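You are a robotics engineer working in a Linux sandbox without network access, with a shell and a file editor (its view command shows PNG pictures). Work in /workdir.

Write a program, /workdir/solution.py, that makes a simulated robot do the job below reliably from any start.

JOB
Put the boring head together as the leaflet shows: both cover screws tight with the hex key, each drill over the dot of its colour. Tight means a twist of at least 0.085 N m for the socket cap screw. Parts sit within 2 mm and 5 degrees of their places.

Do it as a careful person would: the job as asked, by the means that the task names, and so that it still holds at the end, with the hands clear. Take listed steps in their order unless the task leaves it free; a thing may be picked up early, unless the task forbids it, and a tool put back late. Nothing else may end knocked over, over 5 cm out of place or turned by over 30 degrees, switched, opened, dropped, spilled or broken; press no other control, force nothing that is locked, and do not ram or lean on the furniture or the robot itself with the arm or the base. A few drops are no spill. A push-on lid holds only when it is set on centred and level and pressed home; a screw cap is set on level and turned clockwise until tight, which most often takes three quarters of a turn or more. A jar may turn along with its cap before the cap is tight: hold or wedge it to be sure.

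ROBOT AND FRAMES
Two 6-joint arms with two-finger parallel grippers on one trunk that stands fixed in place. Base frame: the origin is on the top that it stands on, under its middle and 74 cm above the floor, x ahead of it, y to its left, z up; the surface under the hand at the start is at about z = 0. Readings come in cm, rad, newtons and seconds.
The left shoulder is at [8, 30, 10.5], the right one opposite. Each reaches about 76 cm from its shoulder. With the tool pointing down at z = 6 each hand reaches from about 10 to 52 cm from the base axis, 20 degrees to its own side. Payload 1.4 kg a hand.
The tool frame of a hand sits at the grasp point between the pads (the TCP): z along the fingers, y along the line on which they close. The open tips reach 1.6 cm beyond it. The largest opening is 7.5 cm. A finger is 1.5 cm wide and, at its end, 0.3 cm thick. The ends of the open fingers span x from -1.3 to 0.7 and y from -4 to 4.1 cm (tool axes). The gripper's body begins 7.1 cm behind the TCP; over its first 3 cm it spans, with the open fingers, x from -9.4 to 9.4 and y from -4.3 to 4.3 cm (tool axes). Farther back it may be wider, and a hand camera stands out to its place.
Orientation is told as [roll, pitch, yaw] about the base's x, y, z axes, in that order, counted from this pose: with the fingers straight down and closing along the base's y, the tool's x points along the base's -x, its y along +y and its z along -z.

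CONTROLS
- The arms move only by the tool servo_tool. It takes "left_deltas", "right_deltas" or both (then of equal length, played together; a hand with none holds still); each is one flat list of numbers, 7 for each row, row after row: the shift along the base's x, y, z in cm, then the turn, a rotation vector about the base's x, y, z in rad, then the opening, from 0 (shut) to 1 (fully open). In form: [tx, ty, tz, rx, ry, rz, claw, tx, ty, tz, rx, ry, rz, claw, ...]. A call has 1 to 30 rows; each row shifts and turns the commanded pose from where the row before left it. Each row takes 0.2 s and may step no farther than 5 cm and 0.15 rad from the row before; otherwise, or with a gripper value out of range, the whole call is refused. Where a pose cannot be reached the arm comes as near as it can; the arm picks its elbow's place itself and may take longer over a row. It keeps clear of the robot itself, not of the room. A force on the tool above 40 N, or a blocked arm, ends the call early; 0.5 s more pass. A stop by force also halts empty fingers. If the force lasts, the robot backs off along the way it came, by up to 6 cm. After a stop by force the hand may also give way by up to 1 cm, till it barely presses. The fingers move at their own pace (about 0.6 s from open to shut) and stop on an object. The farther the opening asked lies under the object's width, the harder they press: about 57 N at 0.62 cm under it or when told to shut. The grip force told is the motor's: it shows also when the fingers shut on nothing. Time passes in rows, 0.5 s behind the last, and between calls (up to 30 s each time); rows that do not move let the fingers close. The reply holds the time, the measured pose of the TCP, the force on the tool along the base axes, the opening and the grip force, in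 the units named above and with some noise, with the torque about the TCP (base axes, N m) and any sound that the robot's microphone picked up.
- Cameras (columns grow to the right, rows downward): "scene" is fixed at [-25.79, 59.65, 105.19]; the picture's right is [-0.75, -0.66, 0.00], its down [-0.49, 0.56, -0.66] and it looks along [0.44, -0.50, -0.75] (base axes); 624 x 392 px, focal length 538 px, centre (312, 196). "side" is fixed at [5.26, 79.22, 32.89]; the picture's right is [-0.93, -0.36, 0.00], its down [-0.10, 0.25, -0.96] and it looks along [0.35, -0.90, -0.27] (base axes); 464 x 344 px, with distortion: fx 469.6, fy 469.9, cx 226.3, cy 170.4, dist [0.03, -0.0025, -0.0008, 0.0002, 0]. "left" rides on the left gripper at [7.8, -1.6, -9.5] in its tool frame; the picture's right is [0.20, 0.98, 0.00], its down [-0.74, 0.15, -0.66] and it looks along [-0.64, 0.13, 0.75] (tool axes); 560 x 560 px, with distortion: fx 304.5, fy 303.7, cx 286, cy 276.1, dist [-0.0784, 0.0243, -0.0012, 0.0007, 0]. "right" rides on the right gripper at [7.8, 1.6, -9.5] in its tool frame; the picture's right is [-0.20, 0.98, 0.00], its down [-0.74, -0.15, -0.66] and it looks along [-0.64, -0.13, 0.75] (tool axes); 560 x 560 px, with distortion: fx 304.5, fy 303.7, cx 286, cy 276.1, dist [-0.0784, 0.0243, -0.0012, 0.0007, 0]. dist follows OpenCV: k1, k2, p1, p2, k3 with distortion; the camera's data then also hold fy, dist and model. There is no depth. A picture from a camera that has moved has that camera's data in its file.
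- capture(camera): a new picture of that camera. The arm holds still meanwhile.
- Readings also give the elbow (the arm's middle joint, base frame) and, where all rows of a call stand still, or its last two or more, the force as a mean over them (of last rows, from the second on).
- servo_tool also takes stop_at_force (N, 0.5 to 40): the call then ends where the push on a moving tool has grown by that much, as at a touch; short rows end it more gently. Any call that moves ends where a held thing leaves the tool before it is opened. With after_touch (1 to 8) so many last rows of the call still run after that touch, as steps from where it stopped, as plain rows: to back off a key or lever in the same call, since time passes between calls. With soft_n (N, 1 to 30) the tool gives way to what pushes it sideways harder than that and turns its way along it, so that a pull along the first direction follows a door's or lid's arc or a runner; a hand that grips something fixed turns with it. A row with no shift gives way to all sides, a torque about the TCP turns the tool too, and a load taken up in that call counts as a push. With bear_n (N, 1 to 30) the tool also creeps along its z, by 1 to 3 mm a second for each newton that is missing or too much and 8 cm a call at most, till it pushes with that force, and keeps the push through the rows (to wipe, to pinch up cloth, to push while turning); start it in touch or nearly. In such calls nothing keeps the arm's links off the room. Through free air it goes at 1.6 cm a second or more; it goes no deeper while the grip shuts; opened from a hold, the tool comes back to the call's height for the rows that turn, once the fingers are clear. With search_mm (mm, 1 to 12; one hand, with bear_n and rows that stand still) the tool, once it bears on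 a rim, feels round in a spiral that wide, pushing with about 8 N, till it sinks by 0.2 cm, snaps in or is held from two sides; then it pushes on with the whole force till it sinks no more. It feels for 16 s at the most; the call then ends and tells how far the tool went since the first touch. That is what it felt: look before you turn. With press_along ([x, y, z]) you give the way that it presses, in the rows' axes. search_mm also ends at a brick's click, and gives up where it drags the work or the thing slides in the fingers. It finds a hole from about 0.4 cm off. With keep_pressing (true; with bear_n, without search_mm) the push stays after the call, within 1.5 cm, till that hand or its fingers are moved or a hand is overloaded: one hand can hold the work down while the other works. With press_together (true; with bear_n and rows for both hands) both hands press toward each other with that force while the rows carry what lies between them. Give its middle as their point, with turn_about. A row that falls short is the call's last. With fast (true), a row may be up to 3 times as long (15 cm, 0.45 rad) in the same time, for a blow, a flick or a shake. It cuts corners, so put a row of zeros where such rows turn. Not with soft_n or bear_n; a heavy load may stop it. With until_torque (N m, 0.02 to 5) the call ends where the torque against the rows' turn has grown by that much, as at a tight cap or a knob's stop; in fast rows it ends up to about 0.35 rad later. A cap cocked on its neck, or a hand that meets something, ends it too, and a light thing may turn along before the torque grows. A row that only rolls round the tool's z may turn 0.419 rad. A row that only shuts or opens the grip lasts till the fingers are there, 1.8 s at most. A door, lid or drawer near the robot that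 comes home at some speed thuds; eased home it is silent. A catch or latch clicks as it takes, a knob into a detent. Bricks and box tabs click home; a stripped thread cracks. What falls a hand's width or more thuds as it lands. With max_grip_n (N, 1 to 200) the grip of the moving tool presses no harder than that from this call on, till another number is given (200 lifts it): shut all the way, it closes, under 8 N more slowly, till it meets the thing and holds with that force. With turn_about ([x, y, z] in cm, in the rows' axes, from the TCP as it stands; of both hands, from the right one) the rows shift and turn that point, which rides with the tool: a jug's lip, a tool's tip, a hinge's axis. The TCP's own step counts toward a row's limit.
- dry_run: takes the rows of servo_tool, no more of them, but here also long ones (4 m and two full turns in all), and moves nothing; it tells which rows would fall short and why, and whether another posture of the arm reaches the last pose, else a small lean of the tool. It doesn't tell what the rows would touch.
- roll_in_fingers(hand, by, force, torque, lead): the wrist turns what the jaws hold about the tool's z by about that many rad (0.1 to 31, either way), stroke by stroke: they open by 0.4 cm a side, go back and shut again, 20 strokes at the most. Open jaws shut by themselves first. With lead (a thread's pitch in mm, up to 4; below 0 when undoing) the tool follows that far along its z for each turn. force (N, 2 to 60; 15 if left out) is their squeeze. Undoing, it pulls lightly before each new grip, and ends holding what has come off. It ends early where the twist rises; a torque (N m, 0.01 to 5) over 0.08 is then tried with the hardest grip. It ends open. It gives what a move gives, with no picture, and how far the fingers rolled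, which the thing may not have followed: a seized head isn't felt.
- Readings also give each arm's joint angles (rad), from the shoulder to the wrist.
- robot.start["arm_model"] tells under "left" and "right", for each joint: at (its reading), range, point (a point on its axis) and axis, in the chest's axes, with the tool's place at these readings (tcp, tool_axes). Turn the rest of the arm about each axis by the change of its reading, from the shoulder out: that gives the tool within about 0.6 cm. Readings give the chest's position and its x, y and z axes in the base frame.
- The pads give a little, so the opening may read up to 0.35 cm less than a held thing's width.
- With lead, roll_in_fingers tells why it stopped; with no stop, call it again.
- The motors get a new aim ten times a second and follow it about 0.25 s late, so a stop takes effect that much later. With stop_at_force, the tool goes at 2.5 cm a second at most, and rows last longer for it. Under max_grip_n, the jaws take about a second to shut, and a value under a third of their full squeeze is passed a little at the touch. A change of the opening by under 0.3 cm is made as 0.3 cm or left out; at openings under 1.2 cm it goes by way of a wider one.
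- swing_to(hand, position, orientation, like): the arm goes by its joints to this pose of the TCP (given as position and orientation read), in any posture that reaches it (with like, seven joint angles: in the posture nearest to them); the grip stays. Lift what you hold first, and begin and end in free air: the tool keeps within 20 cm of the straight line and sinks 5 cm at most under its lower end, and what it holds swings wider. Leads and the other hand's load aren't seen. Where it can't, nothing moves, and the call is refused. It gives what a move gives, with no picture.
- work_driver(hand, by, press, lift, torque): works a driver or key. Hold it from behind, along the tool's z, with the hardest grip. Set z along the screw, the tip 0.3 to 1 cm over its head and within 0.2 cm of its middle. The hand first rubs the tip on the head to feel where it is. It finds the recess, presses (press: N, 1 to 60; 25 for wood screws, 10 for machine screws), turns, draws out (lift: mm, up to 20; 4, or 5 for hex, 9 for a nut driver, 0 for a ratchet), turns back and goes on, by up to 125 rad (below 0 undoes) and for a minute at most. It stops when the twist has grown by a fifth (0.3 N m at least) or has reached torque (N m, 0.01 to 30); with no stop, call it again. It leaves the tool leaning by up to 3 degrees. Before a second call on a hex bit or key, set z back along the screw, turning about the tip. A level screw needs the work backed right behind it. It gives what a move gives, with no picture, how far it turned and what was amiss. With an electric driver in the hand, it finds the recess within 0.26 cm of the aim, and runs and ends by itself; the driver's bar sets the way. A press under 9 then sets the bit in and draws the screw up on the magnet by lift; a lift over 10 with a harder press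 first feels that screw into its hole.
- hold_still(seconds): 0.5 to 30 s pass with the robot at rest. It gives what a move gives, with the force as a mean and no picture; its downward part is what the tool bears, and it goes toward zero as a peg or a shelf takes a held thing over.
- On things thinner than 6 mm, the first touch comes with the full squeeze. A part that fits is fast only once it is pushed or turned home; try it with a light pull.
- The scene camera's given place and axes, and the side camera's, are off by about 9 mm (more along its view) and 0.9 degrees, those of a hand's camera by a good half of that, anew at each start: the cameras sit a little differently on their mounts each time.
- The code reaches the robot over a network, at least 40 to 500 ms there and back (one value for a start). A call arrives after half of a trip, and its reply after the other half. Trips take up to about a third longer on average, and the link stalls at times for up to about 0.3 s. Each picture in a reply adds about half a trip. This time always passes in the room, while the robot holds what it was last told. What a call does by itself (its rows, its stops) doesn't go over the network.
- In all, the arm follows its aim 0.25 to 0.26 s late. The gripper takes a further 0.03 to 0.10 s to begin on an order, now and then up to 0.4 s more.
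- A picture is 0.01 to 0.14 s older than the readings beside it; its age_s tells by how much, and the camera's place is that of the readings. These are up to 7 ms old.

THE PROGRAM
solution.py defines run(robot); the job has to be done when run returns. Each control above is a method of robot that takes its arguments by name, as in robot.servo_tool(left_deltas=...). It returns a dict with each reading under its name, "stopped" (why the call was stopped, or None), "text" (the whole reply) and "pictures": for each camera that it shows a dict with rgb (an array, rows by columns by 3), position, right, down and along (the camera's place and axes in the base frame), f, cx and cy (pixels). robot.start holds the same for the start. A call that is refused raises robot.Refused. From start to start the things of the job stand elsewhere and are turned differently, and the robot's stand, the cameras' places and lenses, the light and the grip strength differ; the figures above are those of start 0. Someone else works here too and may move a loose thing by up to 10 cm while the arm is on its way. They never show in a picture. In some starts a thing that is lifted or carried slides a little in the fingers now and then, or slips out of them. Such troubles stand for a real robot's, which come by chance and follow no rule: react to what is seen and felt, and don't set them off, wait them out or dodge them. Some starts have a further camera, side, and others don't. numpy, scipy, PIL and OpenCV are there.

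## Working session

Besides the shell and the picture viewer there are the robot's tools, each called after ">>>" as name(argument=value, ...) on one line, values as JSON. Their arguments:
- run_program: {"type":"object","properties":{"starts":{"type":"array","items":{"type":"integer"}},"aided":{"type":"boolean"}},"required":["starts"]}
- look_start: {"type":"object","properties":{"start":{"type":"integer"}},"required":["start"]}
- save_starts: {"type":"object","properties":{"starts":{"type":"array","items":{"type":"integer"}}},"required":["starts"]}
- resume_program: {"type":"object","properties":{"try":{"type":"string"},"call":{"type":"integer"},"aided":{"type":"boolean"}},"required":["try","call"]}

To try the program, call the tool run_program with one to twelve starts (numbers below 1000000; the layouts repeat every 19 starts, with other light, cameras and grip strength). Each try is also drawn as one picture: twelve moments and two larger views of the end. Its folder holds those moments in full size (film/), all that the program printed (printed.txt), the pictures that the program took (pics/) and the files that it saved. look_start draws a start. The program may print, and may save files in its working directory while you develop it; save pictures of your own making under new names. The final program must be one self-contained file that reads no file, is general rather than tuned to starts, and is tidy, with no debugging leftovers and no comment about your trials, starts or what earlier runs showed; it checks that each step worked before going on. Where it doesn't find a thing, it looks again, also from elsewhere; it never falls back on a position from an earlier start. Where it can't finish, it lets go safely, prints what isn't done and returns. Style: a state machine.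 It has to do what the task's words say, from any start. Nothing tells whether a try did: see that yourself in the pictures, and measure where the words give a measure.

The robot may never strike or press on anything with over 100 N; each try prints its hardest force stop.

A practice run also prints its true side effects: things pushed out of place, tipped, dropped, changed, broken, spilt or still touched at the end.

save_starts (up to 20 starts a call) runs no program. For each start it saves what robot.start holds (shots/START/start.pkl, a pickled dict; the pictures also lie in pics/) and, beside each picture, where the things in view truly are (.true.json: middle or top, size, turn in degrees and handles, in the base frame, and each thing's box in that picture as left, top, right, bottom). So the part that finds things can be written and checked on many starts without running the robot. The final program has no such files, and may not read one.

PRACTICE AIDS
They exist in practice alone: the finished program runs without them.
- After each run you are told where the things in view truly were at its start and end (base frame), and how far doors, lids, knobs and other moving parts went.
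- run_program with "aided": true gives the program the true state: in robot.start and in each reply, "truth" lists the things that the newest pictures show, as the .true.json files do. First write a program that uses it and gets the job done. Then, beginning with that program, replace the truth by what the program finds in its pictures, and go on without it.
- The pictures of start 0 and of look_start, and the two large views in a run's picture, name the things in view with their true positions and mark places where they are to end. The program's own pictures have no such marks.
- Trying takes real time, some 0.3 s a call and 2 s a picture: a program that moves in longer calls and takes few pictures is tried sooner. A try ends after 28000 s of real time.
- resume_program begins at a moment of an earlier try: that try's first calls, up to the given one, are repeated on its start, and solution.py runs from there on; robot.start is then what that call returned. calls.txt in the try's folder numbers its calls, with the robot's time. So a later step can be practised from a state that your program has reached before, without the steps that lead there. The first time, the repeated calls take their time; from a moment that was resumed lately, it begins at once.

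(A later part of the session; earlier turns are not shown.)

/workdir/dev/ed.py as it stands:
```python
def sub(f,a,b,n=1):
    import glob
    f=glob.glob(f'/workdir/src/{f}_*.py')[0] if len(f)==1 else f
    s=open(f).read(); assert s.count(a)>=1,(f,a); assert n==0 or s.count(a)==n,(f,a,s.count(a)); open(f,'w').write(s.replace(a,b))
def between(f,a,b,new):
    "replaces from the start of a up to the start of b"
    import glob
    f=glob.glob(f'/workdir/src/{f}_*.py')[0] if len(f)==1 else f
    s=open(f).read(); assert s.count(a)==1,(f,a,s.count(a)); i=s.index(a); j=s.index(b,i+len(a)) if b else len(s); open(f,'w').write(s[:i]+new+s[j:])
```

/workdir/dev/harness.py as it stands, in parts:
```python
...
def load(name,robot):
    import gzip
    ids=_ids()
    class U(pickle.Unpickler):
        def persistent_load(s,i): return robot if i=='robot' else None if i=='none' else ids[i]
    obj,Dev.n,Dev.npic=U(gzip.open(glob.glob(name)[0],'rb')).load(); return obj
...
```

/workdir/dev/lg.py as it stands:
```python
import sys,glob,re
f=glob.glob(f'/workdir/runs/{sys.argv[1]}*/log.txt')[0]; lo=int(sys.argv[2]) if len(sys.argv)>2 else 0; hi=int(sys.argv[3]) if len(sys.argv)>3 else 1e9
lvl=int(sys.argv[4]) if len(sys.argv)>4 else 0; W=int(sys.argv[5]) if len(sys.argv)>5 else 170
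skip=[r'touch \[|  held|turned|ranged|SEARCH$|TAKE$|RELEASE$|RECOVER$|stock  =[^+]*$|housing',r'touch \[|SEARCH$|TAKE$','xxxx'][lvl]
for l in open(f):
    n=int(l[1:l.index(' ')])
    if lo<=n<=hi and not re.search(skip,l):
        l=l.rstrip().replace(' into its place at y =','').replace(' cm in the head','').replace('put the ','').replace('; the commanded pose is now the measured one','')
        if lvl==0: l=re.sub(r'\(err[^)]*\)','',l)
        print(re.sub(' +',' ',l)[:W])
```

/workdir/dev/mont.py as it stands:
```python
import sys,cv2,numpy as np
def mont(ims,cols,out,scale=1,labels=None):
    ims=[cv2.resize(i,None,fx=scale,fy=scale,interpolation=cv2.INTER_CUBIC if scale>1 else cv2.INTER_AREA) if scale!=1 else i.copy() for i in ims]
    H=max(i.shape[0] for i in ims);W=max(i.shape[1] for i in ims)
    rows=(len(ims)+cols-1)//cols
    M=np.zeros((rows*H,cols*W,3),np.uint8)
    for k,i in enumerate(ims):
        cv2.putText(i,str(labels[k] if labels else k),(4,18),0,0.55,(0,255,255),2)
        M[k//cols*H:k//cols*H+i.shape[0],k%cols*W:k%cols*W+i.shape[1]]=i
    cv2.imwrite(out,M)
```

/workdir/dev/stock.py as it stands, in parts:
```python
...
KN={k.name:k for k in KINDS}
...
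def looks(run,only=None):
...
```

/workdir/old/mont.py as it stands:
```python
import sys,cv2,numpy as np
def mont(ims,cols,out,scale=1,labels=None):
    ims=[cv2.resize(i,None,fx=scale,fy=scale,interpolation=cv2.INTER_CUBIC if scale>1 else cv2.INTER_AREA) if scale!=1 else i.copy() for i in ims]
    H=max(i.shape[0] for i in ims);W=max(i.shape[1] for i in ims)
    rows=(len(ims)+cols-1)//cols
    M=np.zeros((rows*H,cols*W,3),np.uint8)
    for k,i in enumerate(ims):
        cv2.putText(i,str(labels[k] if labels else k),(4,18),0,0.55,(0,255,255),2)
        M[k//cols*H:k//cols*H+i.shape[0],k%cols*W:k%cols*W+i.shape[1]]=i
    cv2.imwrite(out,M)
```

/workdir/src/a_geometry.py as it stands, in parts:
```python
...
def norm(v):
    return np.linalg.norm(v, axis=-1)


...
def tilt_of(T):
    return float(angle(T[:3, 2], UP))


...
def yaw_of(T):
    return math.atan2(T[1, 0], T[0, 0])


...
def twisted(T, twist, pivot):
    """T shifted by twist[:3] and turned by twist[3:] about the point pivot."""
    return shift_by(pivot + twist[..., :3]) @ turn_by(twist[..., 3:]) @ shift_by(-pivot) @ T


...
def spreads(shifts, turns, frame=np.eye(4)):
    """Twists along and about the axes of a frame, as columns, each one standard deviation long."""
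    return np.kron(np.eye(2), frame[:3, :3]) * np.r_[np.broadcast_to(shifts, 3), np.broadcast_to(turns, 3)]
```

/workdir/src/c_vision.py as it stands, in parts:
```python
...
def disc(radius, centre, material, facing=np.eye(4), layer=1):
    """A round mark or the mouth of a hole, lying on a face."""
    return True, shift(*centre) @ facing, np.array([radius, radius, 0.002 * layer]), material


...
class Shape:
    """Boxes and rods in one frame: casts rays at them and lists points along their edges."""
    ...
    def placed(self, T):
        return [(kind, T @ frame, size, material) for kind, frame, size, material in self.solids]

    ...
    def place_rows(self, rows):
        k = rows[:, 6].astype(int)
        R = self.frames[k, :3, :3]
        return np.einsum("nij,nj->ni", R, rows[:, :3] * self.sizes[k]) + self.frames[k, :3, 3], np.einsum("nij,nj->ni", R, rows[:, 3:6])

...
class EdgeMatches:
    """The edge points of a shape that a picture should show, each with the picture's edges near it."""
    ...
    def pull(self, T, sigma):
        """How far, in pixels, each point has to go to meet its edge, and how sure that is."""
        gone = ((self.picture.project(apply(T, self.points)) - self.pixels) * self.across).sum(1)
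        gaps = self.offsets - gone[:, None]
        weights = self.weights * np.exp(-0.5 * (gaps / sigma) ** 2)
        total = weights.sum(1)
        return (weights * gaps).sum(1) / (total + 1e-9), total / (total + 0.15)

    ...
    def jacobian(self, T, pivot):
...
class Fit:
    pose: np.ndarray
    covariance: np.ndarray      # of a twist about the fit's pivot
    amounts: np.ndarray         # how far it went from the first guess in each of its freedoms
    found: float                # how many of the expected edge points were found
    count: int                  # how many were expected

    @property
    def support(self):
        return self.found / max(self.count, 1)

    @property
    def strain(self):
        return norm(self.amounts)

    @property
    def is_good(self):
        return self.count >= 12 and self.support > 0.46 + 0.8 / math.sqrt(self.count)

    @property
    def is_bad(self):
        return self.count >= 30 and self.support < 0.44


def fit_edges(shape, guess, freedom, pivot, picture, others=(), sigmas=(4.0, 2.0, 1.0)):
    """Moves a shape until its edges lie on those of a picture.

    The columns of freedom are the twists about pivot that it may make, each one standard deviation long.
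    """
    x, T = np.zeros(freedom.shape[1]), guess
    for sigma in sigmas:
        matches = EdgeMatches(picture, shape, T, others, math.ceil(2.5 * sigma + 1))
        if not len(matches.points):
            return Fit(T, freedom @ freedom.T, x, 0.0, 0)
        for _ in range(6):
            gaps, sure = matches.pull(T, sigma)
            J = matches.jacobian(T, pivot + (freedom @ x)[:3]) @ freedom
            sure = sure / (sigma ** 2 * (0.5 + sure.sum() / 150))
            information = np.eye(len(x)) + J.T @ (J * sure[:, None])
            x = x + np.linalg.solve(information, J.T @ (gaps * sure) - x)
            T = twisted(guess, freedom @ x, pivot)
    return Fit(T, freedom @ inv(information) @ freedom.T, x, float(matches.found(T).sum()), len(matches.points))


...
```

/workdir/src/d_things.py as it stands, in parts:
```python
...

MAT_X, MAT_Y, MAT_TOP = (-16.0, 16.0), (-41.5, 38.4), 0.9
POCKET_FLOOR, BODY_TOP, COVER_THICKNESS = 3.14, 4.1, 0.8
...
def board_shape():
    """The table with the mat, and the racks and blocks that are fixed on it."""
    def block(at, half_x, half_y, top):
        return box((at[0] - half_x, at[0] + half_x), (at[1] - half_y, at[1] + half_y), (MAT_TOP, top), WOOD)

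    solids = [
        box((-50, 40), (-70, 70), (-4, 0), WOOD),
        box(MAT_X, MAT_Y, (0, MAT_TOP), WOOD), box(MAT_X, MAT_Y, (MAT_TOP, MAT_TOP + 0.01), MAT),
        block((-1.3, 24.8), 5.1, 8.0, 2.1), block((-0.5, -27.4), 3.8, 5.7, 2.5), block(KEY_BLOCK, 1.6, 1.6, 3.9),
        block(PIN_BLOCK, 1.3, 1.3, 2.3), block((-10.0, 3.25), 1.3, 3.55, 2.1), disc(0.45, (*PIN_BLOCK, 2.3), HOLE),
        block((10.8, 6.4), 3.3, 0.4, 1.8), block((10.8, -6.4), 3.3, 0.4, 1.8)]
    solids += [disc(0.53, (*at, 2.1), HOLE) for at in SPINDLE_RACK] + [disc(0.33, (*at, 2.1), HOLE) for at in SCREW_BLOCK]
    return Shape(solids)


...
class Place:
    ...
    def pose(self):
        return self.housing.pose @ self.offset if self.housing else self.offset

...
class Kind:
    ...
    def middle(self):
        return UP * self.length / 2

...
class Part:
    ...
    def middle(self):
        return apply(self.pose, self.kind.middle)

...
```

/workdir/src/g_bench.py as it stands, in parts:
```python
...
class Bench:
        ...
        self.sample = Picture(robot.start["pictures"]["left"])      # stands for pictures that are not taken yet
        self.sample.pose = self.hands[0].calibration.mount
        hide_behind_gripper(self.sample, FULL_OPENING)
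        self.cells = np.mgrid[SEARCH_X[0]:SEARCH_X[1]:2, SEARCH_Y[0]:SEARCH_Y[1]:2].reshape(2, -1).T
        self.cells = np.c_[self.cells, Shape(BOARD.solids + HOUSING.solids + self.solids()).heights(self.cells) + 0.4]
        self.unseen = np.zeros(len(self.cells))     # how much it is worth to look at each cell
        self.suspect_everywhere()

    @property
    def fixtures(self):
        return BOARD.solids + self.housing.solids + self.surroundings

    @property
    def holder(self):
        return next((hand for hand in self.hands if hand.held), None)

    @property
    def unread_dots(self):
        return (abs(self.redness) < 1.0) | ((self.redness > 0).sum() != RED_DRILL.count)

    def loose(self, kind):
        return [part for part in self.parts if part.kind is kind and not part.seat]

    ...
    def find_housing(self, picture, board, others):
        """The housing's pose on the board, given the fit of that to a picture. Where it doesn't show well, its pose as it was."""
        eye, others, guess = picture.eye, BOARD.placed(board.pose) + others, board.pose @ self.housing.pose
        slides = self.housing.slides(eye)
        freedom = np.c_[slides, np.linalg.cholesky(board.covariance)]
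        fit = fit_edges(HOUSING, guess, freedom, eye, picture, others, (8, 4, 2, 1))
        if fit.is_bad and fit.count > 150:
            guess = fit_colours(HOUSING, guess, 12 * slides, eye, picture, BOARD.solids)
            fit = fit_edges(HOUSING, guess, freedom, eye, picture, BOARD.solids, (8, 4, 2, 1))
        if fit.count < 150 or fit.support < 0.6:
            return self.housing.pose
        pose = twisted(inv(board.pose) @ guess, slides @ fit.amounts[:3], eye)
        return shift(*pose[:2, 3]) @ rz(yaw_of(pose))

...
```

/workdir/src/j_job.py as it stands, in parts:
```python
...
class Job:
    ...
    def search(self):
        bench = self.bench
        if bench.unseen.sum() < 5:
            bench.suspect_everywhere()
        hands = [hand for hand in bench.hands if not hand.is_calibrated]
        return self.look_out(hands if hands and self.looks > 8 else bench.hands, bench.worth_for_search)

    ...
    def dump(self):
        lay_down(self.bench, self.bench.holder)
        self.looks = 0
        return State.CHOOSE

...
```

```bash
cd /workdir/dev; cat > dims5.py <<'E'
from stock import *
from scipy.spatial import cKDTree
D0=dict(mx0=-16,mx1=16,my0=-41.5,my1=38.4,mz=0.9, rx0=-6.4,rx1=3.8,ry0=16.8,ry1=32.8,rz=2.1, dx0=-4.3,dx1=3.3,dy0=-33.1,dy1=-21.7,dh=2.5,
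 kbx=10.5,kby=-27,kbw=1.6,kbz=3.9,pbx=-10,pby=-6.5,pbw=1.3,pbz=2.3,pbr=0.45,sbx=-10,sby=3.25,sbw=1.3,sbl=3.55,sbz=2.1,sbr=0.33,rr=0.53,
 stx=10.8,sty=6.4,stl=3.3,stw=0.4,stz=1.8,
 gx0=-3.76,gx1=3.76,gy0=-16.17,gy1=13.13,gz=1.4,kx0=-1.58,kx1=1.58,ky0=-15.78,kz=4.1,hx0=-2.9,hx1=2.9,hy0=-12.6,hy1=12.6,hz=4.1,
 px0=-1.9,px1=1.9,py0=-9.9,py1=9.9,pz=3.14,lt=0.004,ly=10.03,lz0=1.87,lz1=3.73,pin=-14.4,pinr=0.41,bR=0.75,br=0.48,bx=0,dr=0.69,dz=2.8,sr=0.29,sy=11.2,sx=0)
def model(D):
    d=type('D',(),D); M=d.mz
    def block(x,y,a,b,t): return box((x-a,x+a),(y-b,y+b),(M,t),WOOD)
    S=[box((-50,40),(-70,70),(-4,0),WOOD),box((d.mx0,d.mx1),(d.my0,d.my1),(0,M),WOOD),box((d.mx0,d.mx1),(d.my0,d.my1),(M,M+0.01),MAT),
     box((d.rx0,d.rx1),(d.ry0,d.ry1),(M,d.rz),WOOD),box((d.dx0,d.dx1),(d.dy0,d.dy1),(M,d.dh),WOOD),block(d.kbx,d.kby,d.kbw,d.kbw,d.kbz),
     block(d.pbx,d.pby,d.pbw,d.pbw,d.pbz),block(d.sbx,d.sby,d.sbw,d.sbl,d.sbz),disc(d.pbr,(d.pbx,d.pby,d.pbz),HOLE),block(d.stx,d.sty,d.stl,d.stw,d.stz),block(d.stx,-d.sty,d.stl,d.stw,d.stz)]
    S+=[disc(d.rr,(*at,d.rz),HOLE) for at in SPINDLE_RACK]+[disc(d.sbr,(*at,d.sbz),HOLE) for at in SCREW_BLOCK]
    S+=[box((d.gx0,d.gx1),(d.gy0,d.gy1),(M,d.gz),GREEN),box((d.kx0,d.kx1),(d.ky0,d.hy0),(d.gz,d.kz),GREEN),box((d.hx0,d.hx1),(d.hy0,d.hy1),(d.gz,d.pz),STEEL),
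     box((d.hx0-max(d.lt,0.002),d.hx0),(-d.ly,d.ly),(d.lz0,d.lz1),WHITE),disc(d.pinr,(0,d.pin,d.kz),HOLE),
     box((d.hx0,d.px0),(d.hy0,d.hy1),(d.pz,d.hz),STEEL),box((d.px1,d.hx1),(d.hy0,d.hy1),(d.pz,d.hz),STEEL),
     box((d.px0,d.px1),(d.hy0,d.py0),(d.pz,d.hz),STEEL),box((d.px0,d.px1),(d.py1,d.hy1),(d.pz,d.hz),STEEL)]
    for y in BUSHINGS: S+=[disc(d.bR,(d.bx,y,d.pz),BRASS),disc(d.br,(d.bx,y,d.pz),HOLE,layer=2),disc(d.dr,(d.hx0-max(d.lt,0.002),y,d.dz),DOT,ry(math.pi/2),layer=2)]
    return Shape(S+[disc(d.sr,(d.sx,s*d.sy,d.hz),HOLE) for s in (1,-1)])
def gather(runs):
    P=[]
    for run in runs:
        L=open(glob.glob(f'/workdir/runs/{run}*/log.txt')[0]).read()
        import re; m=re.search(r'#\d+ p(\d+) \S+ PLAN put the cover',L); c=int(m[1])
        for p,d in looks(run,list(range(3,c-1,3))+[c+1,c+2,c+3]):
            if not p.trusted: continue
            p.oth=d['around']+[s for q in d['parts'] if not(q.kind is SPINDLE and q.seat) for s in q.solids]+(KN[d['held'][0]].shape.placed(d['held'][1]) if d['held'] else [])
            p.sp=[s for q in d['parts'] if q.kind is SPINDLE and q.seat for s in SPINDLE.shape.placed(q.seat.offset)]
            p.name=(run,d['npic']); p.likelihood=p.likelihood.astype(np.float16); p.rgb=p.rgb.astype(np.uint8); P.append(p)
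    return P
def step(P,D,fixed,sig):
    keys=[k for k in D if k not in fixed]; K=model(D); Ks=[model({**D,k:D[k]+1e-3}) for k in keys]
    H=np.eye(len(keys))*30.0; g=np.zeros(len(keys)); sup=[]; rows=K.fixed_edges; base=K.outline; tree=cKDTree(base)
    dP=np.array([S.place_rows(rows)[0]-base for S in Ks])/1e-3
    for p in P:
        keep=p.rgb; p.rgb=keep.astype(np.float32); KS=Shape(K.solids+p.sp)
        f=fit_edges(KS,np.eye(4),spreads(0.3,0.015),p.eye,p,p.oth,(sig*2,sig)); p.pose=inv(f.pose)@p.pose; sup.append(f.support); p.fit=f
        m=EdgeMatches(p,KS,np.eye(4),p.oth,int(2.5*sig+2)); p.rgb=keep; Dev.all=[]; f.matches=None
        if len(m.points)<100: continue
        gaps,w=m.pull(np.eye(4),sig); Jp=m.jacobian(np.eye(4),p.eye); dist,k=tree.query(m.points)
        Jd=((dP[:,k]*Jp[:,:3]).sum(2)*(dist<1e-6)).T
        A=np.linalg.inv(Jp.T@(Jp*w[:,None])+np.eye(6)); B=Jp.T@(Jd*w[:,None])
        H+=Jd.T@(Jd*w[:,None])-B.T@A@B; g+=Jd.T@(gaps*w)-B.T@A@(Jp.T@(gaps*w))
    dx=np.linalg.solve(H,g)
    return {**D,**{k:D[k]+np.clip(1.4*x,-.15,.15) for k,x in zip(keys,dx)}},np.array(sup)
if __name__=='__main__':
    P=gather([f'030_start{s}' for s in (51,52,53,54,55,57,58,59)]); print(len(P),flush=True); D=dict(D0)
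    for sig in (3,3,2,2,1.2,1.2,1.0):
        D,s=step(P,D,('hz','bx'),sig); print(sig,s.mean().round(3),{k:round(float(v),2) for k,v in D.items() if abs(v-D0[k])>0.06},flush=True)
    print({k:round(float(v),3) for k,v in D.items()}); pickle.dump(D,open('dims5.pkl','wb'))
E
time python dims5.py
```

```text
175
3 0.779 {'mx1': 15.89, 'my0': -41.43, 'dh': 2.57, 'stl': 3.15}
3 0.784 {'mx1': 15.88, 'my0': -41.43, 'dh': 2.57, 'stx': 10.74, 'stl': 3.13}
2 0.787 {'mx1': 15.88, 'my0': -41.43, 'stl': 3.15}
2 0.791 {'mx1': 15.88, 'my0': -41.43, 'stl': 3.15}
1.2 0.792 {'mx1': 15.89, 'my0': -41.4, 'stl': 3.16}
1.2 0.794 {'mx1': 15.89, 'my0': -41.41, 'stl': 3.16}
1.0 0.794 {'mx1': 15.89, 'my0': -41.4, 'stl': 3.16}
{'mx0': -15.97, 'mx1': 15.892, 'my0': -41.397, 'my1': 38.439, 'mz': 0.933, 'rx0': -6.389, 'rx1': 3.794, 'ry0': 16.801, 'ry1': 32.794, 'rz': 2.116, 'dx0': -4.302, 'dx1': 3.307, 'dy0': -33.078, 'dy1': -21.672, 'dh': 2.531, 'kbx': 10.489, 'kby': -26.977, 'kbw': 1.589, 'kbz': 3.896, 'pbx': -9.994, 'pby': -6.497, 'pbw': 1.289, 'pbz': 2.319, 'pbr': 0.451, 'sbx': -9.996, 'sby': 3.252, 'sbw': 1.289, 'sbl': 3.537, 'sbz': 2.119, 'sbr': 0.339, 'rr': 0.55, 'stx': 10.762, 'sty': 6.398, 'stl': 3.157, 'stw': 0.383, 'stz': 1.768, 'gx0': -3.754, 'gx1': 3.752, 'gy0': -16.155, 'gy1': 13.157, 'gz': 1.399, 'kx0': -1.578, 'kx1': 1.578, 'ky0': -15.769, 'kz': 4.104, 'hx0': -2.875, 'hx1': 2.895, 'hy0': -12.59, 'hy1': 12.58, 'hz': 4.1, 'px0': -1.914, 'px1': 1.902, 'py0': -9.891, 'py1': 9.909, 'pz': 3.137, 'lt': 0.039, 'ly': 10.006, 'lz0': 1.9, 'lz1': 3.727, 'pin': -14.389, 'pinr': 0.409, 'bR': 0.747, 'br': 0.492, 'bx': 0.0, 'dr': 0.699, 'dz': 2.809, 'sr': 0.302, 'sy': 11.195, 'sx': 0.003}
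real	1m43.450s
user	2m57.942s
sys	0m4.555s
```

```bash
cd /workdir/dev; cp -r ../src ../old/src_030; python - <<'E'
from ed import *
sub('d',"(-16.0, 16.0), (-41.5, 38.4), 0.9","(-15.97, 15.89), (-41.4, 38.44), 0.9")
sub('d',"(MAT_TOP, MAT_TOP + 0.01), MAT)","(MAT_TOP, MAT_TOP + 0.02), MAT)")
sub('d',"block((10.8, 6.4), 3.3, 0.4, 1.8), block((10.8, -6.4), 3.3, 0.4, 1.8)","block((10.77, 6.4), 3.16, 0.39, 1.78), block((10.77, -6.4), 3.16, 0.39, 1.78)")
E
cat > hs.py <<'E'
from stock import *
def true_housing(d):
    sp=[t for t in d['truth'] if t.kind is SPINDLE and abs(t.middle[0])<1 and abs(t.middle[1])<9 and abs(t.middle[2]-4.68)<0.15 and tilt_of(t.pose)<0.03]
    if len(sp)<3: return None
    m=np.array([t.middle for t in sp]); y0=np.round((m[:,1]-1.6)/3.2)*3.2+1.6; a,b=np.polyfit(y0,m[:,0],1)
    return np.array([b,(m[:,1]-y0).mean(),-a])
if __name__=='__main__':
  rows=[]
  for run in sys.argv[2:]:
    last=None
    for p,d in looks(run):
        t=true_housing(d); 
        if t is None or not p.trusted: continue
        oth=d['around']+[s for q in d['parts'] for s in q.solids]+(KN[d['held'][0]].shape.placed(d['held'][1]) if d['held'] else [])
        H=d['H']; eye=p.eye
        board=fit_edges(BOARD,np.eye(4),spreads(0.2,0.012),eye,p,oth+H.solids,(2.5,1.5,1))
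        slides=H.slides(eye); guess=board.pose@H.pose
        fit=fit_edges(HOUSING,guess,np.c_[slides,np.linalg.cholesky(board.covariance)],eye,p,BOARD.placed(board.pose)+oth,(8,4,2,1))
        T=twisted(inv(board.pose)@guess,slides@fit.amounts[:3],eye)
        rows.append(dict(run=run,npic=d['npic'],held=d['held'] and d['held'][0],nb=board.count,sb=board.support,nh=fit.count,sh=fit.support,e=np.array([T[0,3],T[1,3],yaw_of(T)])-t,was=np.array([H.pose[0,3],H.pose[1,3],yaw_of(H.pose)])-t,eye=eye,t=t))
  pickle.dump(rows,open(sys.argv[1],'wb'))
E
(python hs.py /tmp/h1.pkl 030_start51 030_start52 030_start53 030_start54 & python hs.py /tmp/h2.pkl 030_start55 030_start57 030_start58 030_start59; wait); cat > /tmp/a.py <<'E'
import pickle,numpy as np
np.set_printoptions(precision=3,suppress=True)
R=pickle.load(open('/tmp/h1.pkl','rb'))+pickle.load(open('/tmp/h2.pkl','rb')); print(len(R))
R=[r for r in R if r['nh']>=150 and r['sh']>0.6]; print(len(R))
for lo,hi in ((0,50),(50,100),(100,150),(150,250),(250,400),(400,2000)):
    e=np.array([r['e'] for r in R if lo<=r['nb']<hi]).reshape(-1,3)*(1,1,10)
    if len(e): print(lo,len(e),'mean',e.mean(0),'rms',np.sqrt((e**2).mean(0)),'max',abs(e).max(0))
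for r in R:
    if abs(r['e']*(1,1,8)).max()>0.13: print(r['run'],r['npic'],r['held'],r['nb'],round(r['sb'],2),r['nh'],round(r['sh'],2),r['e']*(1,1,10),r['eye'].round(0))
E
python /tmp/a.py | head -50
```

```text
1390
816
0 20 mean [-0.028  0.024 -0.027] rms [0.1   0.089 0.071] max [0.266 0.305 0.25 ]
50 32 mean [-0.038 -0.031  0.012] rms [0.088 0.056 0.039] max [0.439 0.103 0.145]
100 33 mean [-0.009 -0.018 -0.003] rms [0.055 0.051 0.028] max [0.129 0.13  0.078]
150 94 mean [-0.024 -0.023  0.001] rms [0.052 0.047 0.025] max [0.242 0.226 0.1  ]
250 199 mean [-0.018 -0.014  0.006] rms [0.049 0.039 0.028] max [0.273 0.13  0.106]
400 438 mean [-0.046 -0.018  0.01 ] rms [0.054 0.036 0.036] max [0.254 0.101 0.209]
030_start51 74 cover 75 0.7 297 0.67 [-0.439 -0.061 -0.145] [ 9.  8. 14.]
030_start51 97 cover 0 0.0 290 0.68 [-0.266 -0.042 -0.143] [ 9.  8. 15.]
030_start53 66 cover 45 0.79 201 0.75 [-0.161  0.305 -0.25 ] [ 9.  8. 16.]
030_start53 123 screw 108 0.79 713 0.75 [ 0.002 -0.13  -0.027] [-11.  19.   8.]
030_start53 200 None 334 0.83 156 0.65 [-0.273 -0.088  0.087] [ -8. -30.  16.]
030_start53 239 None 576 0.84 173 0.66 [ 0.254 -0.002  0.209] [-9. 30. 25.]
030_start55 73 None 292 0.78 290 0.79 [ 0.032 -0.13   0.005] [-7. 15. 10.]
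030_start55 74 None 198 0.81 250 0.82 [ 0.076 -0.226 -0.022] [-7. 15.  6.]
030_start55 82 screw 19 0.84 666 0.73 [ 0.177 -0.066 -0.021] [-13. -17.   8.]
030_start55 170 None 371 0.85 154 0.67 [-0.151 -0.062  0.069] [-10. -27.  16.]
030_start57 79 screw 238 0.74 214 0.81 [-0.196  0.075  0.041] [-23.  -4.   3.]
030_start58 178 None 173 0.79 193 0.63 [-0.242 -0.036  0.1  ] [ -9. -24.  10.]
030_start58 197 None 297 0.84 169 0.62 [-0.188 -0.009  0.08 ] [ -9. -29.  16.]
030_start58 199 black drill 278 0.84 173 0.65 [-0.21  -0.003  0.1  ] [ -9. -29.  16.]
```

```bash
cd /workdir/dev; python - <<'E'
from ed import *
sub('c','''    covariance: np.ndarray      # of a twist about the fit's pivot
    amounts: np.ndarray         # how far it went from the first guess in each of its freedoms
''','''    freedom: np.ndarray
    amounts: np.ndarray         # how far it went from the first guess in each of its freedoms
    doubts: np.ndarray          # the covariance of these amounts
''')
sub('c','''    @property
    def support(self):''','''    @property
    def covariance(self):
        """Of a twist about the fit's pivot."""
        return self.freedom @ self.doubts @ self.freedom.T

    @property
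    def support(self):''')
sub('c',"Fit(T, freedom @ freedom.T, x, 0.0, 0)","Fit(T, freedom, x, np.eye(len(x)), 0.0, 0)")
sub('c',"Fit(T, freedom @ inv(information) @ freedom.T, x, float","Fit(T, freedom, x, inv(information), float")
sub('hs.py',"eye=eye,t=t)","eye=eye,t=t,cov=fit.doubts[:3,:3])")
sub('hs.py',"spreads(0.2,0.012)","spreads(0.3,0.015)")
E
(python hs.py /tmp/h1.pkl 030_start51 030_start52 030_start53 030_start54 & python hs.py /tmp/h2.pkl 030_start55 030_start57 030_start58 030_start59; wait); cat > /tmp/a.py <<'E'
import pickle,numpy as np
np.set_printoptions(precision=3,suppress=True)
R=pickle.load(open('/tmp/h1.pkl','rb'))+pickle.load(open('/tmp/h2.pkl','rb')); print(len(R))
R=[r for r in R if r['nh']>=150 and r['sh']>0.6]; print(len(R))
for r in R: r['s']=np.sqrt(np.trace(r['cov'])); r['m']=np.sqrt(((r['e']*(1,1,8))**2).sum())
for lo,hi in ((0,.03),(.03,.05),(.05,.07),(.07,.1),(.1,.15),(.15,.2),(.2,.3),(.3,2)):
    e=np.array([r['m'] for r in R if lo<=r['s']<hi])
    if len(e): print(lo,len(e),np.percentile(e,[50,90,100]))
for r in R:
    if r['m']>0.15: print(r['run'],r['npic'],r['held'],r['nb'],round(r['sb'],2),r['nh'],round(r['sh'],2),r['e']*(1,1,10),r['eye'].round(0),round(r['s'],3))
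E
python /tmp/a.py | head -50
```

```text
1390
816
0.07 17 [0.032 0.053 0.072]
0.1 400 [0.062 0.089 0.133]
0.15 163 [0.06  0.091 0.106]
0.2 125 [0.064 0.116 0.301]
0.3 111 [0.08  0.151 0.45 ]
030_start51 71 None 77 0.83 559 0.8 [-0.162 -0.081 -0.059] [-11.   9.  11.] 0.337
030_start51 74 cover 74 0.71 283 0.67 [-0.432 -0.05  -0.143] [ 9.  8. 14.] 0.778
030_start51 97 cover 0 0.0 289 0.68 [-0.284 -0.05  -0.143] [ 9.  8. 15.] 1.213
030_start53 66 cover 44 0.79 197 0.75 [-0.162  0.142 -0.282] [ 9.  8. 16.] 0.822
030_start53 89 cover 44 0.84 213 0.75 [-0.134  0.096 -0.028] [ 9.  7. 18.] 1.061
030_start53 90 cover 43 0.84 173 0.76 [-0.055  0.125 -0.081] [ 9.  7. 14.] 1.062
030_start53 128 key 338 0.8 215 0.71 [-0.105 -0.12   0.106] [ 10. -37.  20.] 0.289
030_start53 200 None 334 0.83 156 0.65 [-0.272 -0.089  0.086] [ -8. -30.  16.] 0.312
030_start53 239 None 577 0.84 175 0.66 [ 0.252 -0.002  0.207] [-9. 30. 25.] 0.281
030_start54 63 screw 17 0.85 649 0.74 [ 0.178 -0.005  0.012] [-12. -16.   8.] 1.037
030_start55 74 None 198 0.81 250 0.82 [ 0.078 -0.23  -0.023] [-7. 15.  6.] 0.359
030_start55 82 screw 19 0.84 664 0.73 [ 0.224 -0.06  -0.02 ] [-13. -17.   8.] 1.049
030_start55 170 None 371 0.85 154 0.67 [-0.149 -0.062  0.067] [-10. -27.  16.] 0.283
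030_start57 58 cover 106 0.82 314 0.79 [-0.129 -0.088 -0.061] [  9. -12.  13.] 0.717
030_start57 79 screw 239 0.74 214 0.81 [-0.208  0.079  0.041] [-23.  -4.   3.] 0.554
030_start58 178 None 173 0.79 193 0.63 [-0.242 -0.036  0.1  ] [ -9. -24.  10.] 0.256
030_start58 197 None 297 0.84 169 0.62 [-0.186 -0.009  0.078] [ -9. -29.  16.] 0.299
030_start58 199 black drill 278 0.84 173 0.65 [-0.21  -0.002  0.1  ] [ -9. -29.  16.] 0.293
```

```bash
cd /workdir/dev; python - <<'E'
from ed import *
sub('g',"if fit.count < 150 or fit.support < 0.6:\n","if fit.count < 150 or fit.support < 0.6 or np.trace(fit.doubts[:3, :3]) > 0.24 ** 2:\n")
E
cat > trials.py <<'E'
import sys,glob,re,numpy as np
np.set_printoptions(precision=2,suppress=True,linewidth=170)
V=lambda s:np.array(s.split(),float)
rows=[]
for f in sorted(glob.glob(f'/workdir/runs/{sys.argv[1]}*/log.txt')):
    kind=None; T=[]; err=None
    for l in open(f):
        m=re.search(r'PLAN .*\| (held )?(red drill|black drill|index pin|spindle|cover|screw|key).*? ([lr]) g\S+ lean(\S+) c\S+ @\[(.*?)\]',l)
        if m: kind=m[2].split()[-1]; T=[]; place=V(m[5]); lean=int(m[4]); errs=[]
        m=re.search(r'  held .*\(err \[(.*?)\]',l)
        if m: errs.append(V(m[1]))
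        m=re.search(r'touch \[(.*?)\] \[(.*?)\]',l)
        if m and errs: T.append((V(m[1]),V(m[2]),np.mean(errs[-2:],0)))
        if ('RELEASE' in l or 'TROUBLE insert' in l) and len(T)>1:
            starts=[0]+[i for i in range(1,len(T)) if T[i-1][0][2]>T[i-2][0][2] and i>1]
            for a,b in zip(starts,starts[1:]+[len(T)]):
                ok=min(t[1][2] for t in T[a:b])<place[2]+0.5
                rows.append((kind,ok,(T[a][1]-place)[:2],T[a][2],lean,a==0))
            T=[]
for kind in ('spindle','cover','screw','drill','pin','key'):
    R=[r for r in rows if r[0]==kind]
    if not R: continue
    bel=np.array([r[2] for r in R]); e=np.array([r[3] for r in R]); ok=np.array([r[1] for r in R]); first=np.array([r[5] for r in R]); true=np.linalg.norm(bel-e[:,:2],axis=1)
    print(kind,len(R),'first ok',ok[first].mean().round(2),'believed rms',np.sqrt((bel[first]**2).mean(0)),'err mean',e[first].mean(0),'rms',np.sqrt((e[first]**2).mean(0)))
    print('   by true offset',[f'{lo}:{ok[(true>=lo)&(true<lo+.05)].sum()}/{((true>=lo)&(true<lo+.05)).sum()}' for lo in (0,.05,.1,.15,.2,.25,.3)])
    b=np.linalg.norm(bel,axis=1); print('   by believed   ',[f'{lo}:{ok[(b>=lo)&(b<lo+.05)].sum()}/{((b>=lo)&(b<lo+.05)).sum()}' for lo in (0,.05,.1,.15,.2,.25,.3)])
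E
python trials.py 030
```

```text
spindle 110 first ok 0.54 believed rms [0.12 0.07] err mean [-0.01  0.02  0.01] rms [0.04 0.05 0.06]
   by true offset ['0:11/17', '0.05:22/46', '0.1:10/22', '0.15:4/9', '0.2:1/3', '0.25:0/1', '0.3:0/1']
   by believed    ['0:2/14', '0.05:21/44', '0.1:17/29', '0.15:5/10', '0.2:2/4', '0.25:1/2', '0.3:0/3']
cover 117 first ok 0.17 believed rms [0.13 0.1 ] err mean [ 0.01 -0.01 -0.03] rms [0.03 0.04 0.04]
   by true offset ['0:3/8', '0.05:3/19', '0.1:2/13', '0.15:1/16', '0.2:0/9', '0.25:0/20', '0.3:0/15']
   by believed    ['0:2/10', '0.05:6/20', '0.1:0/16', '0.15:0/16', '0.2:1/17', '0.25:0/17', '0.3:0/16']
screw 18 first ok 0.93 believed rms [0.12 0.07] err mean [-0.02  0.01 -0.01] rms [0.09 0.06 0.08]
   by true offset ['0:4/4', '0.05:4/5', '0.1:3/3', '0.15:1/1', '0.2:2/2', '0.25:0/0', '0.3:1/1']
   by believed    ['0:3/3', '0.05:6/7', '0.1:3/4', '0.15:1/2', '0.2:1/1', '0.25:0/0', '0.3:1/1']
drill 51 first ok 0.63 believed rms [0.08 0.06] err mean [-0.01  0.02 -0.01] rms [0.04 0.04 0.05]
   by true offset ['0:5/7', '0.05:14/15', '0.1:8/19', '0.15:3/7', '0.2:0/3', '0.25:0/0', '0.3:0/0']
   by believed    ['0:6/8', '0.05:15/22', '0.1:8/16', '0.15:1/1', '0.2:0/2', '0.25:0/2', '0.3:0/0']
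pin 9 first ok 0.5 believed rms [0.07 0.08] err mean [-0.06 -0.01  0.02] rms [0.07 0.04 0.05]
   by true offset ['0:0/2', '0.05:1/2', '0.1:2/4', '0.15:1/1', '0.2:0/0', '0.25:0/0', '0.3:0/0']
   by believed    ['0:0/1', '0.05:2/4', '0.1:2/3', '0.15:0/1', '0.2:0/0', '0.25:0/0', '0.3:0/0']
key 24 first ok 0.2 believed rms [0.08 0.04] err mean [-0.04  0.01 -0.2 ] rms [0.05 0.17 0.26]
   by true offset ['0:1/3', '0.05:1/2', '0.1:2/4', '0.15:0/3', '0.2:0/1', '0.25:1/4', '0.3:0/3']
   by believed    ['0:1/4', '0.05:3/9', '0.1:0/3', '0.15:0/4', '0.2:1/4', '0.25:0/0', '0.3:0/0']
```

```bash
cd /workdir/dev; cat >> trials.py <<'E'
if len(sys.argv)>2:
    import cv2
    im=np.full((500,1500,3),255,np.uint8)
    for k,kind in enumerate(sys.argv[2].split(',')):
        c=np.array([250+500*k,250]); cv2.circle(im,tuple(c),80,(200,200,200)); cv2.circle(im,tuple(c),160,(200,200,200)); cv2.drawMarker(im,tuple(c),(0,0,0))
        for r in rows:
            if r[0]==kind:
                p=r[2]-r[3][:2]*int(sys.argv[3]); cv2.circle(im,tuple((c+p*(800,-800)).astype(int)),4,(0,170,0) if r[1] else (0,0,255),-1)
    cv2.imwrite('/workdir/v/a.png',im)
E
python trials.py 030 spindle,drill,cover 0 >/dev/null; python lg.py 030_start52 60 160 2 130 | grep "touch\|PLAN\|held" | sed 's/firm s[0-9.]* n[0-9]* slid//; s/ T\[.*//' | head -42
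```

```text
#61 p15 98s touch [ 0. -8. 2.7] [0.06 -7.98 3.04] t0.1 h-165 F[ 3.3 -3. 8.1]
#62 p15 100s touch [ 0. -8. 2.24] [0.05 -7.96 2.94] t0.2 h-148 F[ 3.1 -3.1 12.4]
#63 p15 100s touch [ 0. -8. 2.74] [0.09 -7.95 3.08] t0.2 h-123 F[-5.2 6.6 -0.6]
#66 p15 104s touch [ 0.06 -8.05 2.59] [0.03 -8.00 3.01] t0.1 h-14 F[ 3. -4.1 9.5]
#67 p15 105s touch [ 0.06 -8.05 2.21] [0.03 -8.02 2.92] t0.2 h146 F[-2.1 3. 11. ]
#68 p15 106s touch [ 0.06 -8.05 2.72] [0.08 -8.02 3.05] t0.2 h126 F[-6.3 5.9 0.9]
#70 p15 108s touch [-0.03 -7.92 2.57] [-0.13 -7.93 2.68] t0.2 h-51 F[ 0. -0.3 0.3]
#71 p15 109s touch [-0.03 -7.92 1.88] [-0.03 -7.83 2.07] t0.2 h-36 F[ 4.5 -4.9 6.5]
#72 p15 110s touch [-0.03 -7.92 1.28] [-0.03 -7.83 1.99] t0.3 h131 F[ 3.6 -3.4 13.6]
#73 p15 112s touch [-0.03 -7.92 1.79] [-0.05 -7.88 2.12] t0.3 h130 F[-2.4 1.7 3.2]
#76 p16 114s PLAN spindle -4.8 | spindle[ 6.9 16.5 3.5]t0 l g3.9 lean-15 c0.2 @[0.00 -4.80 2.08] t0.0 h0
#87 p19 126s held True  s0.65 [-0.02 -0.01 -0.02] [ 0.4 0.2 -0.1] [6.91 16.48 4.00] t1.5 h8 (FALSE?)
#90 p20 131s held True  s0.70 [ 0.01 0.01 -0.01] [ 0.2 0.4 -0.1] [0.08 -4.92 5.71] t0.5 h-46 (FALSE?)
#92 p21 132s held True  s0.65 [ 0. 0. -0.] [ 0.1 0.2 -0. ] [-0.12 -4.72 3.14] t0.9 h-33 (FALSE?)
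#94 p21 135s touch [-0. -4.8 2.48] [-0.03 -4.78 2.86] t0.2 h92 F[ 3.3 -3.3 6.7]
#95 p21 136s touch [-0. -4.8 2.06] [-0.03 -4.77 2.79] t0.4 h117 F[ 1.4 -2.2 11.7]
#96 p21 137s touch [-0. -4.8 2.59] [-0.00 -4.80 2.94] t0.4 h104 F[-6.8 4.7 0.3]
#97 p22 137s held True  s0.66 [ 0. 0. -0.] [-0. 0.1 0. ] [-0.00 -4.79 2.94] t0.3 h104 (FALSE?)
#100 p22 141s touch [-0. -4.8 2.69] [-0.03 -4.75 2.94] t0.2 h106 F[ 4.3 -2.8 8.5]
#101 p22 142s touch [-0. -4.8 2.14] [-0.09 -4.76 2.82] t0.4 h120 F[ 2.4 -1.7 13.8]
#102 p22 143s touch [-0. -4.8 2.62] [-0.06 -4.83 2.95] t0.4 h122 F[-5.8 5.8 2. ]
#104 p23 144s held True  s0.68 [ 0. -0. 0.01] [-0.2 -0.1 0. ] [0.10 -4.87 3.58] t0.7 h131 (FALSE?)
#106 p23 147s touch [-0. -4.8 2.72] [-0.16 -4.73 2.69] t0.2 h-46 F[ 0.8 -0.7 0.5]
#107 p23 148s touch [-0. -4.8 1.89] [-0.13 -4.73 2.14] t0.1 h-35 F[ 3.3 -1.7 3.9]
#108 p23 149s touch [-0. -4.8 1.34] [-0.09 -4.73 1.91] t0.2 h128 F[ 2.4 -2.1 13.5]
#109 p23 150s touch [-0. -4.8 1.71] [-0.11 -4.83 2.08] t0.1 h112 F[-5.9 4.5 2.4]
#112 p24 152s PLAN spindle -1.6 | spindle[-8.4 21.7 3.5]t1 l g3.9 lean-15 c0.2 @[0.00 -1.60 2.08] t0.0 h0
#123 p27 166s held True  s0.69 [-0.04 0. -0.04] [ 0.5 0.4 -0.1] [-8.55 21.69 4.31] t1.6 h22 (FALSE?)
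#126 p28 170s held True  s0.69 [ 0. 0.01 -0.01] [ 0.2 0.3 -0. ] [0.06 -1.58 5.79] t0.2 h-33 (FALSE?)
#128 p29 172s held True  s0.67 [-0. 0. -0.] [ 0.1 0.1 -0. ] [-0.09 -1.46 3.62] t0.7 h-34 (FALSE?)
#131 p29 175s touch [ 0. -1.6 2.49] [-0.10 -1.68 2.94] t0.3 h167 F[ 2.8 -1.8 11.4]
#132 p29 176s touch [ 0. -1.6 2.74] [-0.08 -1.69 2.99] t0.3 h157 F[-2.4 1.8 4. ]
#133 p30 176s held True  s0.66 [-0. -0. -0.] [ 0. 0.2 -0. ] [-0.08 -1.68 2.99] t0.2 h-153 (FALSE?)
#136 p30 180s touch [ 0. -1.6 2.62] [0.00 -1.66 3.02] t0.3 h177 F[ 3.4 -2.8 11. ]
#137 p30 181s touch [ 0. -1.6 2.22] [-0.01 -1.68 2.93] t0.5 h156 F[ 1.3 -0.5 15.4]
#138 p30 182s touch [ 0. -1.6 2.73] [0.02 -1.68 3.00] t0.5 h156 F[-5.1 4.9 3.9]
#140 p31 183s held True  s0.67 [-0. -0. 0.02] [-0.2 -0. 0. ] [0.01 -1.82 3.36] t0.4 h163 (FALSE?)
#142 p31 186s touch [-0. -1.6 2.59] [-0.05 -1.46 2.65] t0.2 h-97 F[-0.1 -0.9 0.2]
#143 p31 187s touch [-0. -1.6 1.85] [-0.12 -1.50 2.11] t0.1 h-121 F[ 3.6 -3.9 7.6]
#144 p31 188s touch [-0. -1.6 1.31] [-0.09 -1.51 1.92] t0.2 h146 F[ 2.7 -2.8 14.7]
#145 p31 189s touch [-0. -1.6 1.72] [-0.03 -1.57 2.08] t0.2 h164 F[-3.2 2.5 5.4]
#148 p32 191s PLAN spindle 1.6 | spindle[10.4 24.6 3.5]t1 l g3.9 lean-15 c0.2 @[0.00 1.60 2.08] t0.0 h0
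```

View /workdir/v/a.png

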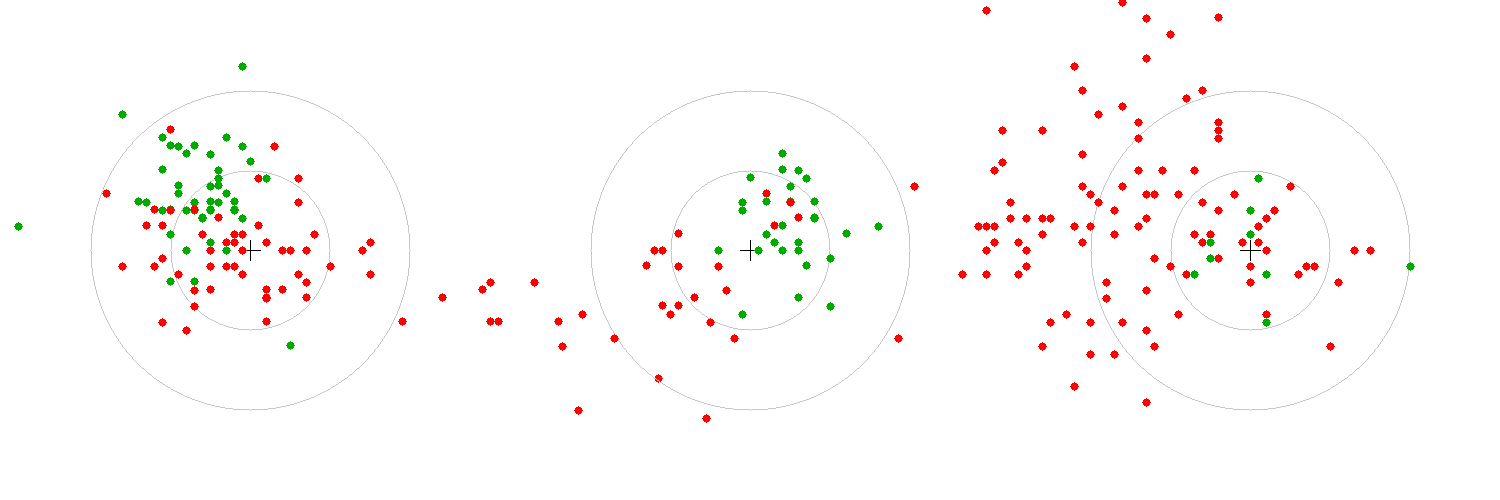

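```bash
cd /workdir/dev; python lg.py 030_start59 470 506 2 170 | sed 's/ T\[.*//'; for s in 52 53 54 55 56 57 58 59; do echo $s $(grep -A12 "PLAN tighten.*| key\[-10" ../runs/030_start$s/log.txt | grep -m1 "held" | cut -c1-150); done
```

```text
#470 p106 665s turned False [-0.00 -11.23 5.05] t0.4 h-133 top 5.48 c[ -0.01 -11.22] spin 2.66 F[ 3.5 1.6 10.5]
#471 p106 665s turned False [0.01 -11.20 5.03] t0.4 h-136 top 5.48 c[ -0.01 -11.22] spin 2.58 F[3. 2.3 9.6]
#472 p106 666s turned False [0.01 -11.20 5.04] t0.3 h-136 top 5.48 c[ -0.01 -11.22] spin 2.50 F[ 3.7 1.6 10.7]
#473 p106 667s turned False [0.03 -11.19 5.05] t0.4 h-142 top 5.48 c[ -0.01 -11.22] spin 2.42 F[4.2 1.3 9.6]
#474 p106 668s turned False [0.01 -11.16 5.15] t0.3 h-143 top 5.48 c[ -0.01 -11.22] spin 2.52 F[3.9 3.7 4.9]
#477 p107 669s PLAN tighten the screw at y = 11.2 | held key r g8.2 lean-11 c0.2 @[-10.00 1.00 0.90] t0.0 h0 > l g8.2 lean-11 c0.1 @[-0.02 11.21 4.00] t0.0 h0
#479 p108 672s held True firm s0.81 n184 slid s0.81 [-0. -0. -0.02] [-0. -0.3 0.1] [-10.03 0.88 6.65] t0.2 h64 (no truth)
#481 p109 674s held True firm s0.80 n172 slid s0.80 [ 0.01 0. -0.01] [0. 0.1 0.1] [-10.03 0.84 2.33] t0.4 h48 (no truth)
#483 p109 676s touch [-10. 1. 1.55] [-10.03 0.96 1.62] t0.2 h11 F[1.9 4.1 2. ]
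#484 p109 677s touch [-10. 1. 0.82] [-10.02 1.02 1.19] t0.1 h-24 F[3.1 5.2 6.9]
#485 p109 678s touch [-10. 1. 0.39] [-10.06 1.01 1.10] t0.3 h-100 F[ 2.3 3.2 12. ]
#486 p109 679s touch [-10. 1. 0.9] [-10.02 1.08 1.22] t0.2 h-89 F[-3.4 -7.7 -0.3]
#486 p109 679s RELEASE
#489 p110 681s PLAN tighten the screw at y = 11.2 | key[-10. 1.1 5.7]t0 l g8.2 lean-11 c0.1 @[-0.02 11.21 4.00] t0.0 h0
#489 p110 681s TAKE
#501 p113 702s held True firm s0.37 n157 slid s0.59 [0.34 0.09 0.88] [-0.4 -9.1 0.6] [-9.86 -0.27 5.50] t13.5 h91 (no truth)
#501 p113 702s APPROACH
#503 p114 708s held True firm s0.59 n139 slid s0.65 [0.02 0.03 0. ] [ 0.1 -0.1 0.3] [-0.21 11.11 8.23] t0.2 h-94 (err [-0.01 0.9 -1.27] true t0)
52 #579 p115 803s held True firm s0.79 n166 slid s0.80 [0. 0.03 0.01] [-0.6 -1.1 0.2] [-9.93 0.52 6.79] t15.0 h106 (no truth)
53 #767 p159 995s held True firm s0.74 n145 slid s0.73 [0.04 0.04 0.03] [ 0.3 -1.9 0.3] [-9.79 0.51 6.57] t1.1 h7 (no truth)
54 #527 p113 674s held True firm s0.72 n171 slid s0.76 [-0.01 0.02 -0.01] [-0.3 0.1 0.3] [-9.99 5.45 6.27] t1.9 h137 (err [-0. -0.15 -0.33] true t
55 #601 p126 854s held True firm s0.74 n156 slid s0.79 [0.02 0.01 0. ] [-0.5 -0.5 0. ] [-9.84 0.72 6.83] t13.5 h109 (no truth)
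56
57
58 #635 p128 1014s held True firm s0.50 n142 slid s0.72 [0.31 0.09 0.23] [ 0.6 -5.3 1.2] [-9.66 0.31 6.70] t14.1 h87 (no truth)
59 #501 p113 702s held True firm s0.37 n157 slid s0.59 [0.34 0.09 0.88] [-0.4 -9.1 0.6] [-9.86 -0.27 5.50] t13.5 h91 (no truth)
```

```bash
cd /workdir/dev; python - <<'E'
import cv2,glob
from mont import mont
ims=[cv2.imread(f'/workdir/runs/030_start{s}/ov/{i:03d}.jpg')[:, 150:1050] for s,i in ((59,111),(59,112),(59,113),(58,126),(58,127),(58,128))]
mont(ims,3,'/workdir/v/a.png',0.7)
E
```

```text
(no output)
```

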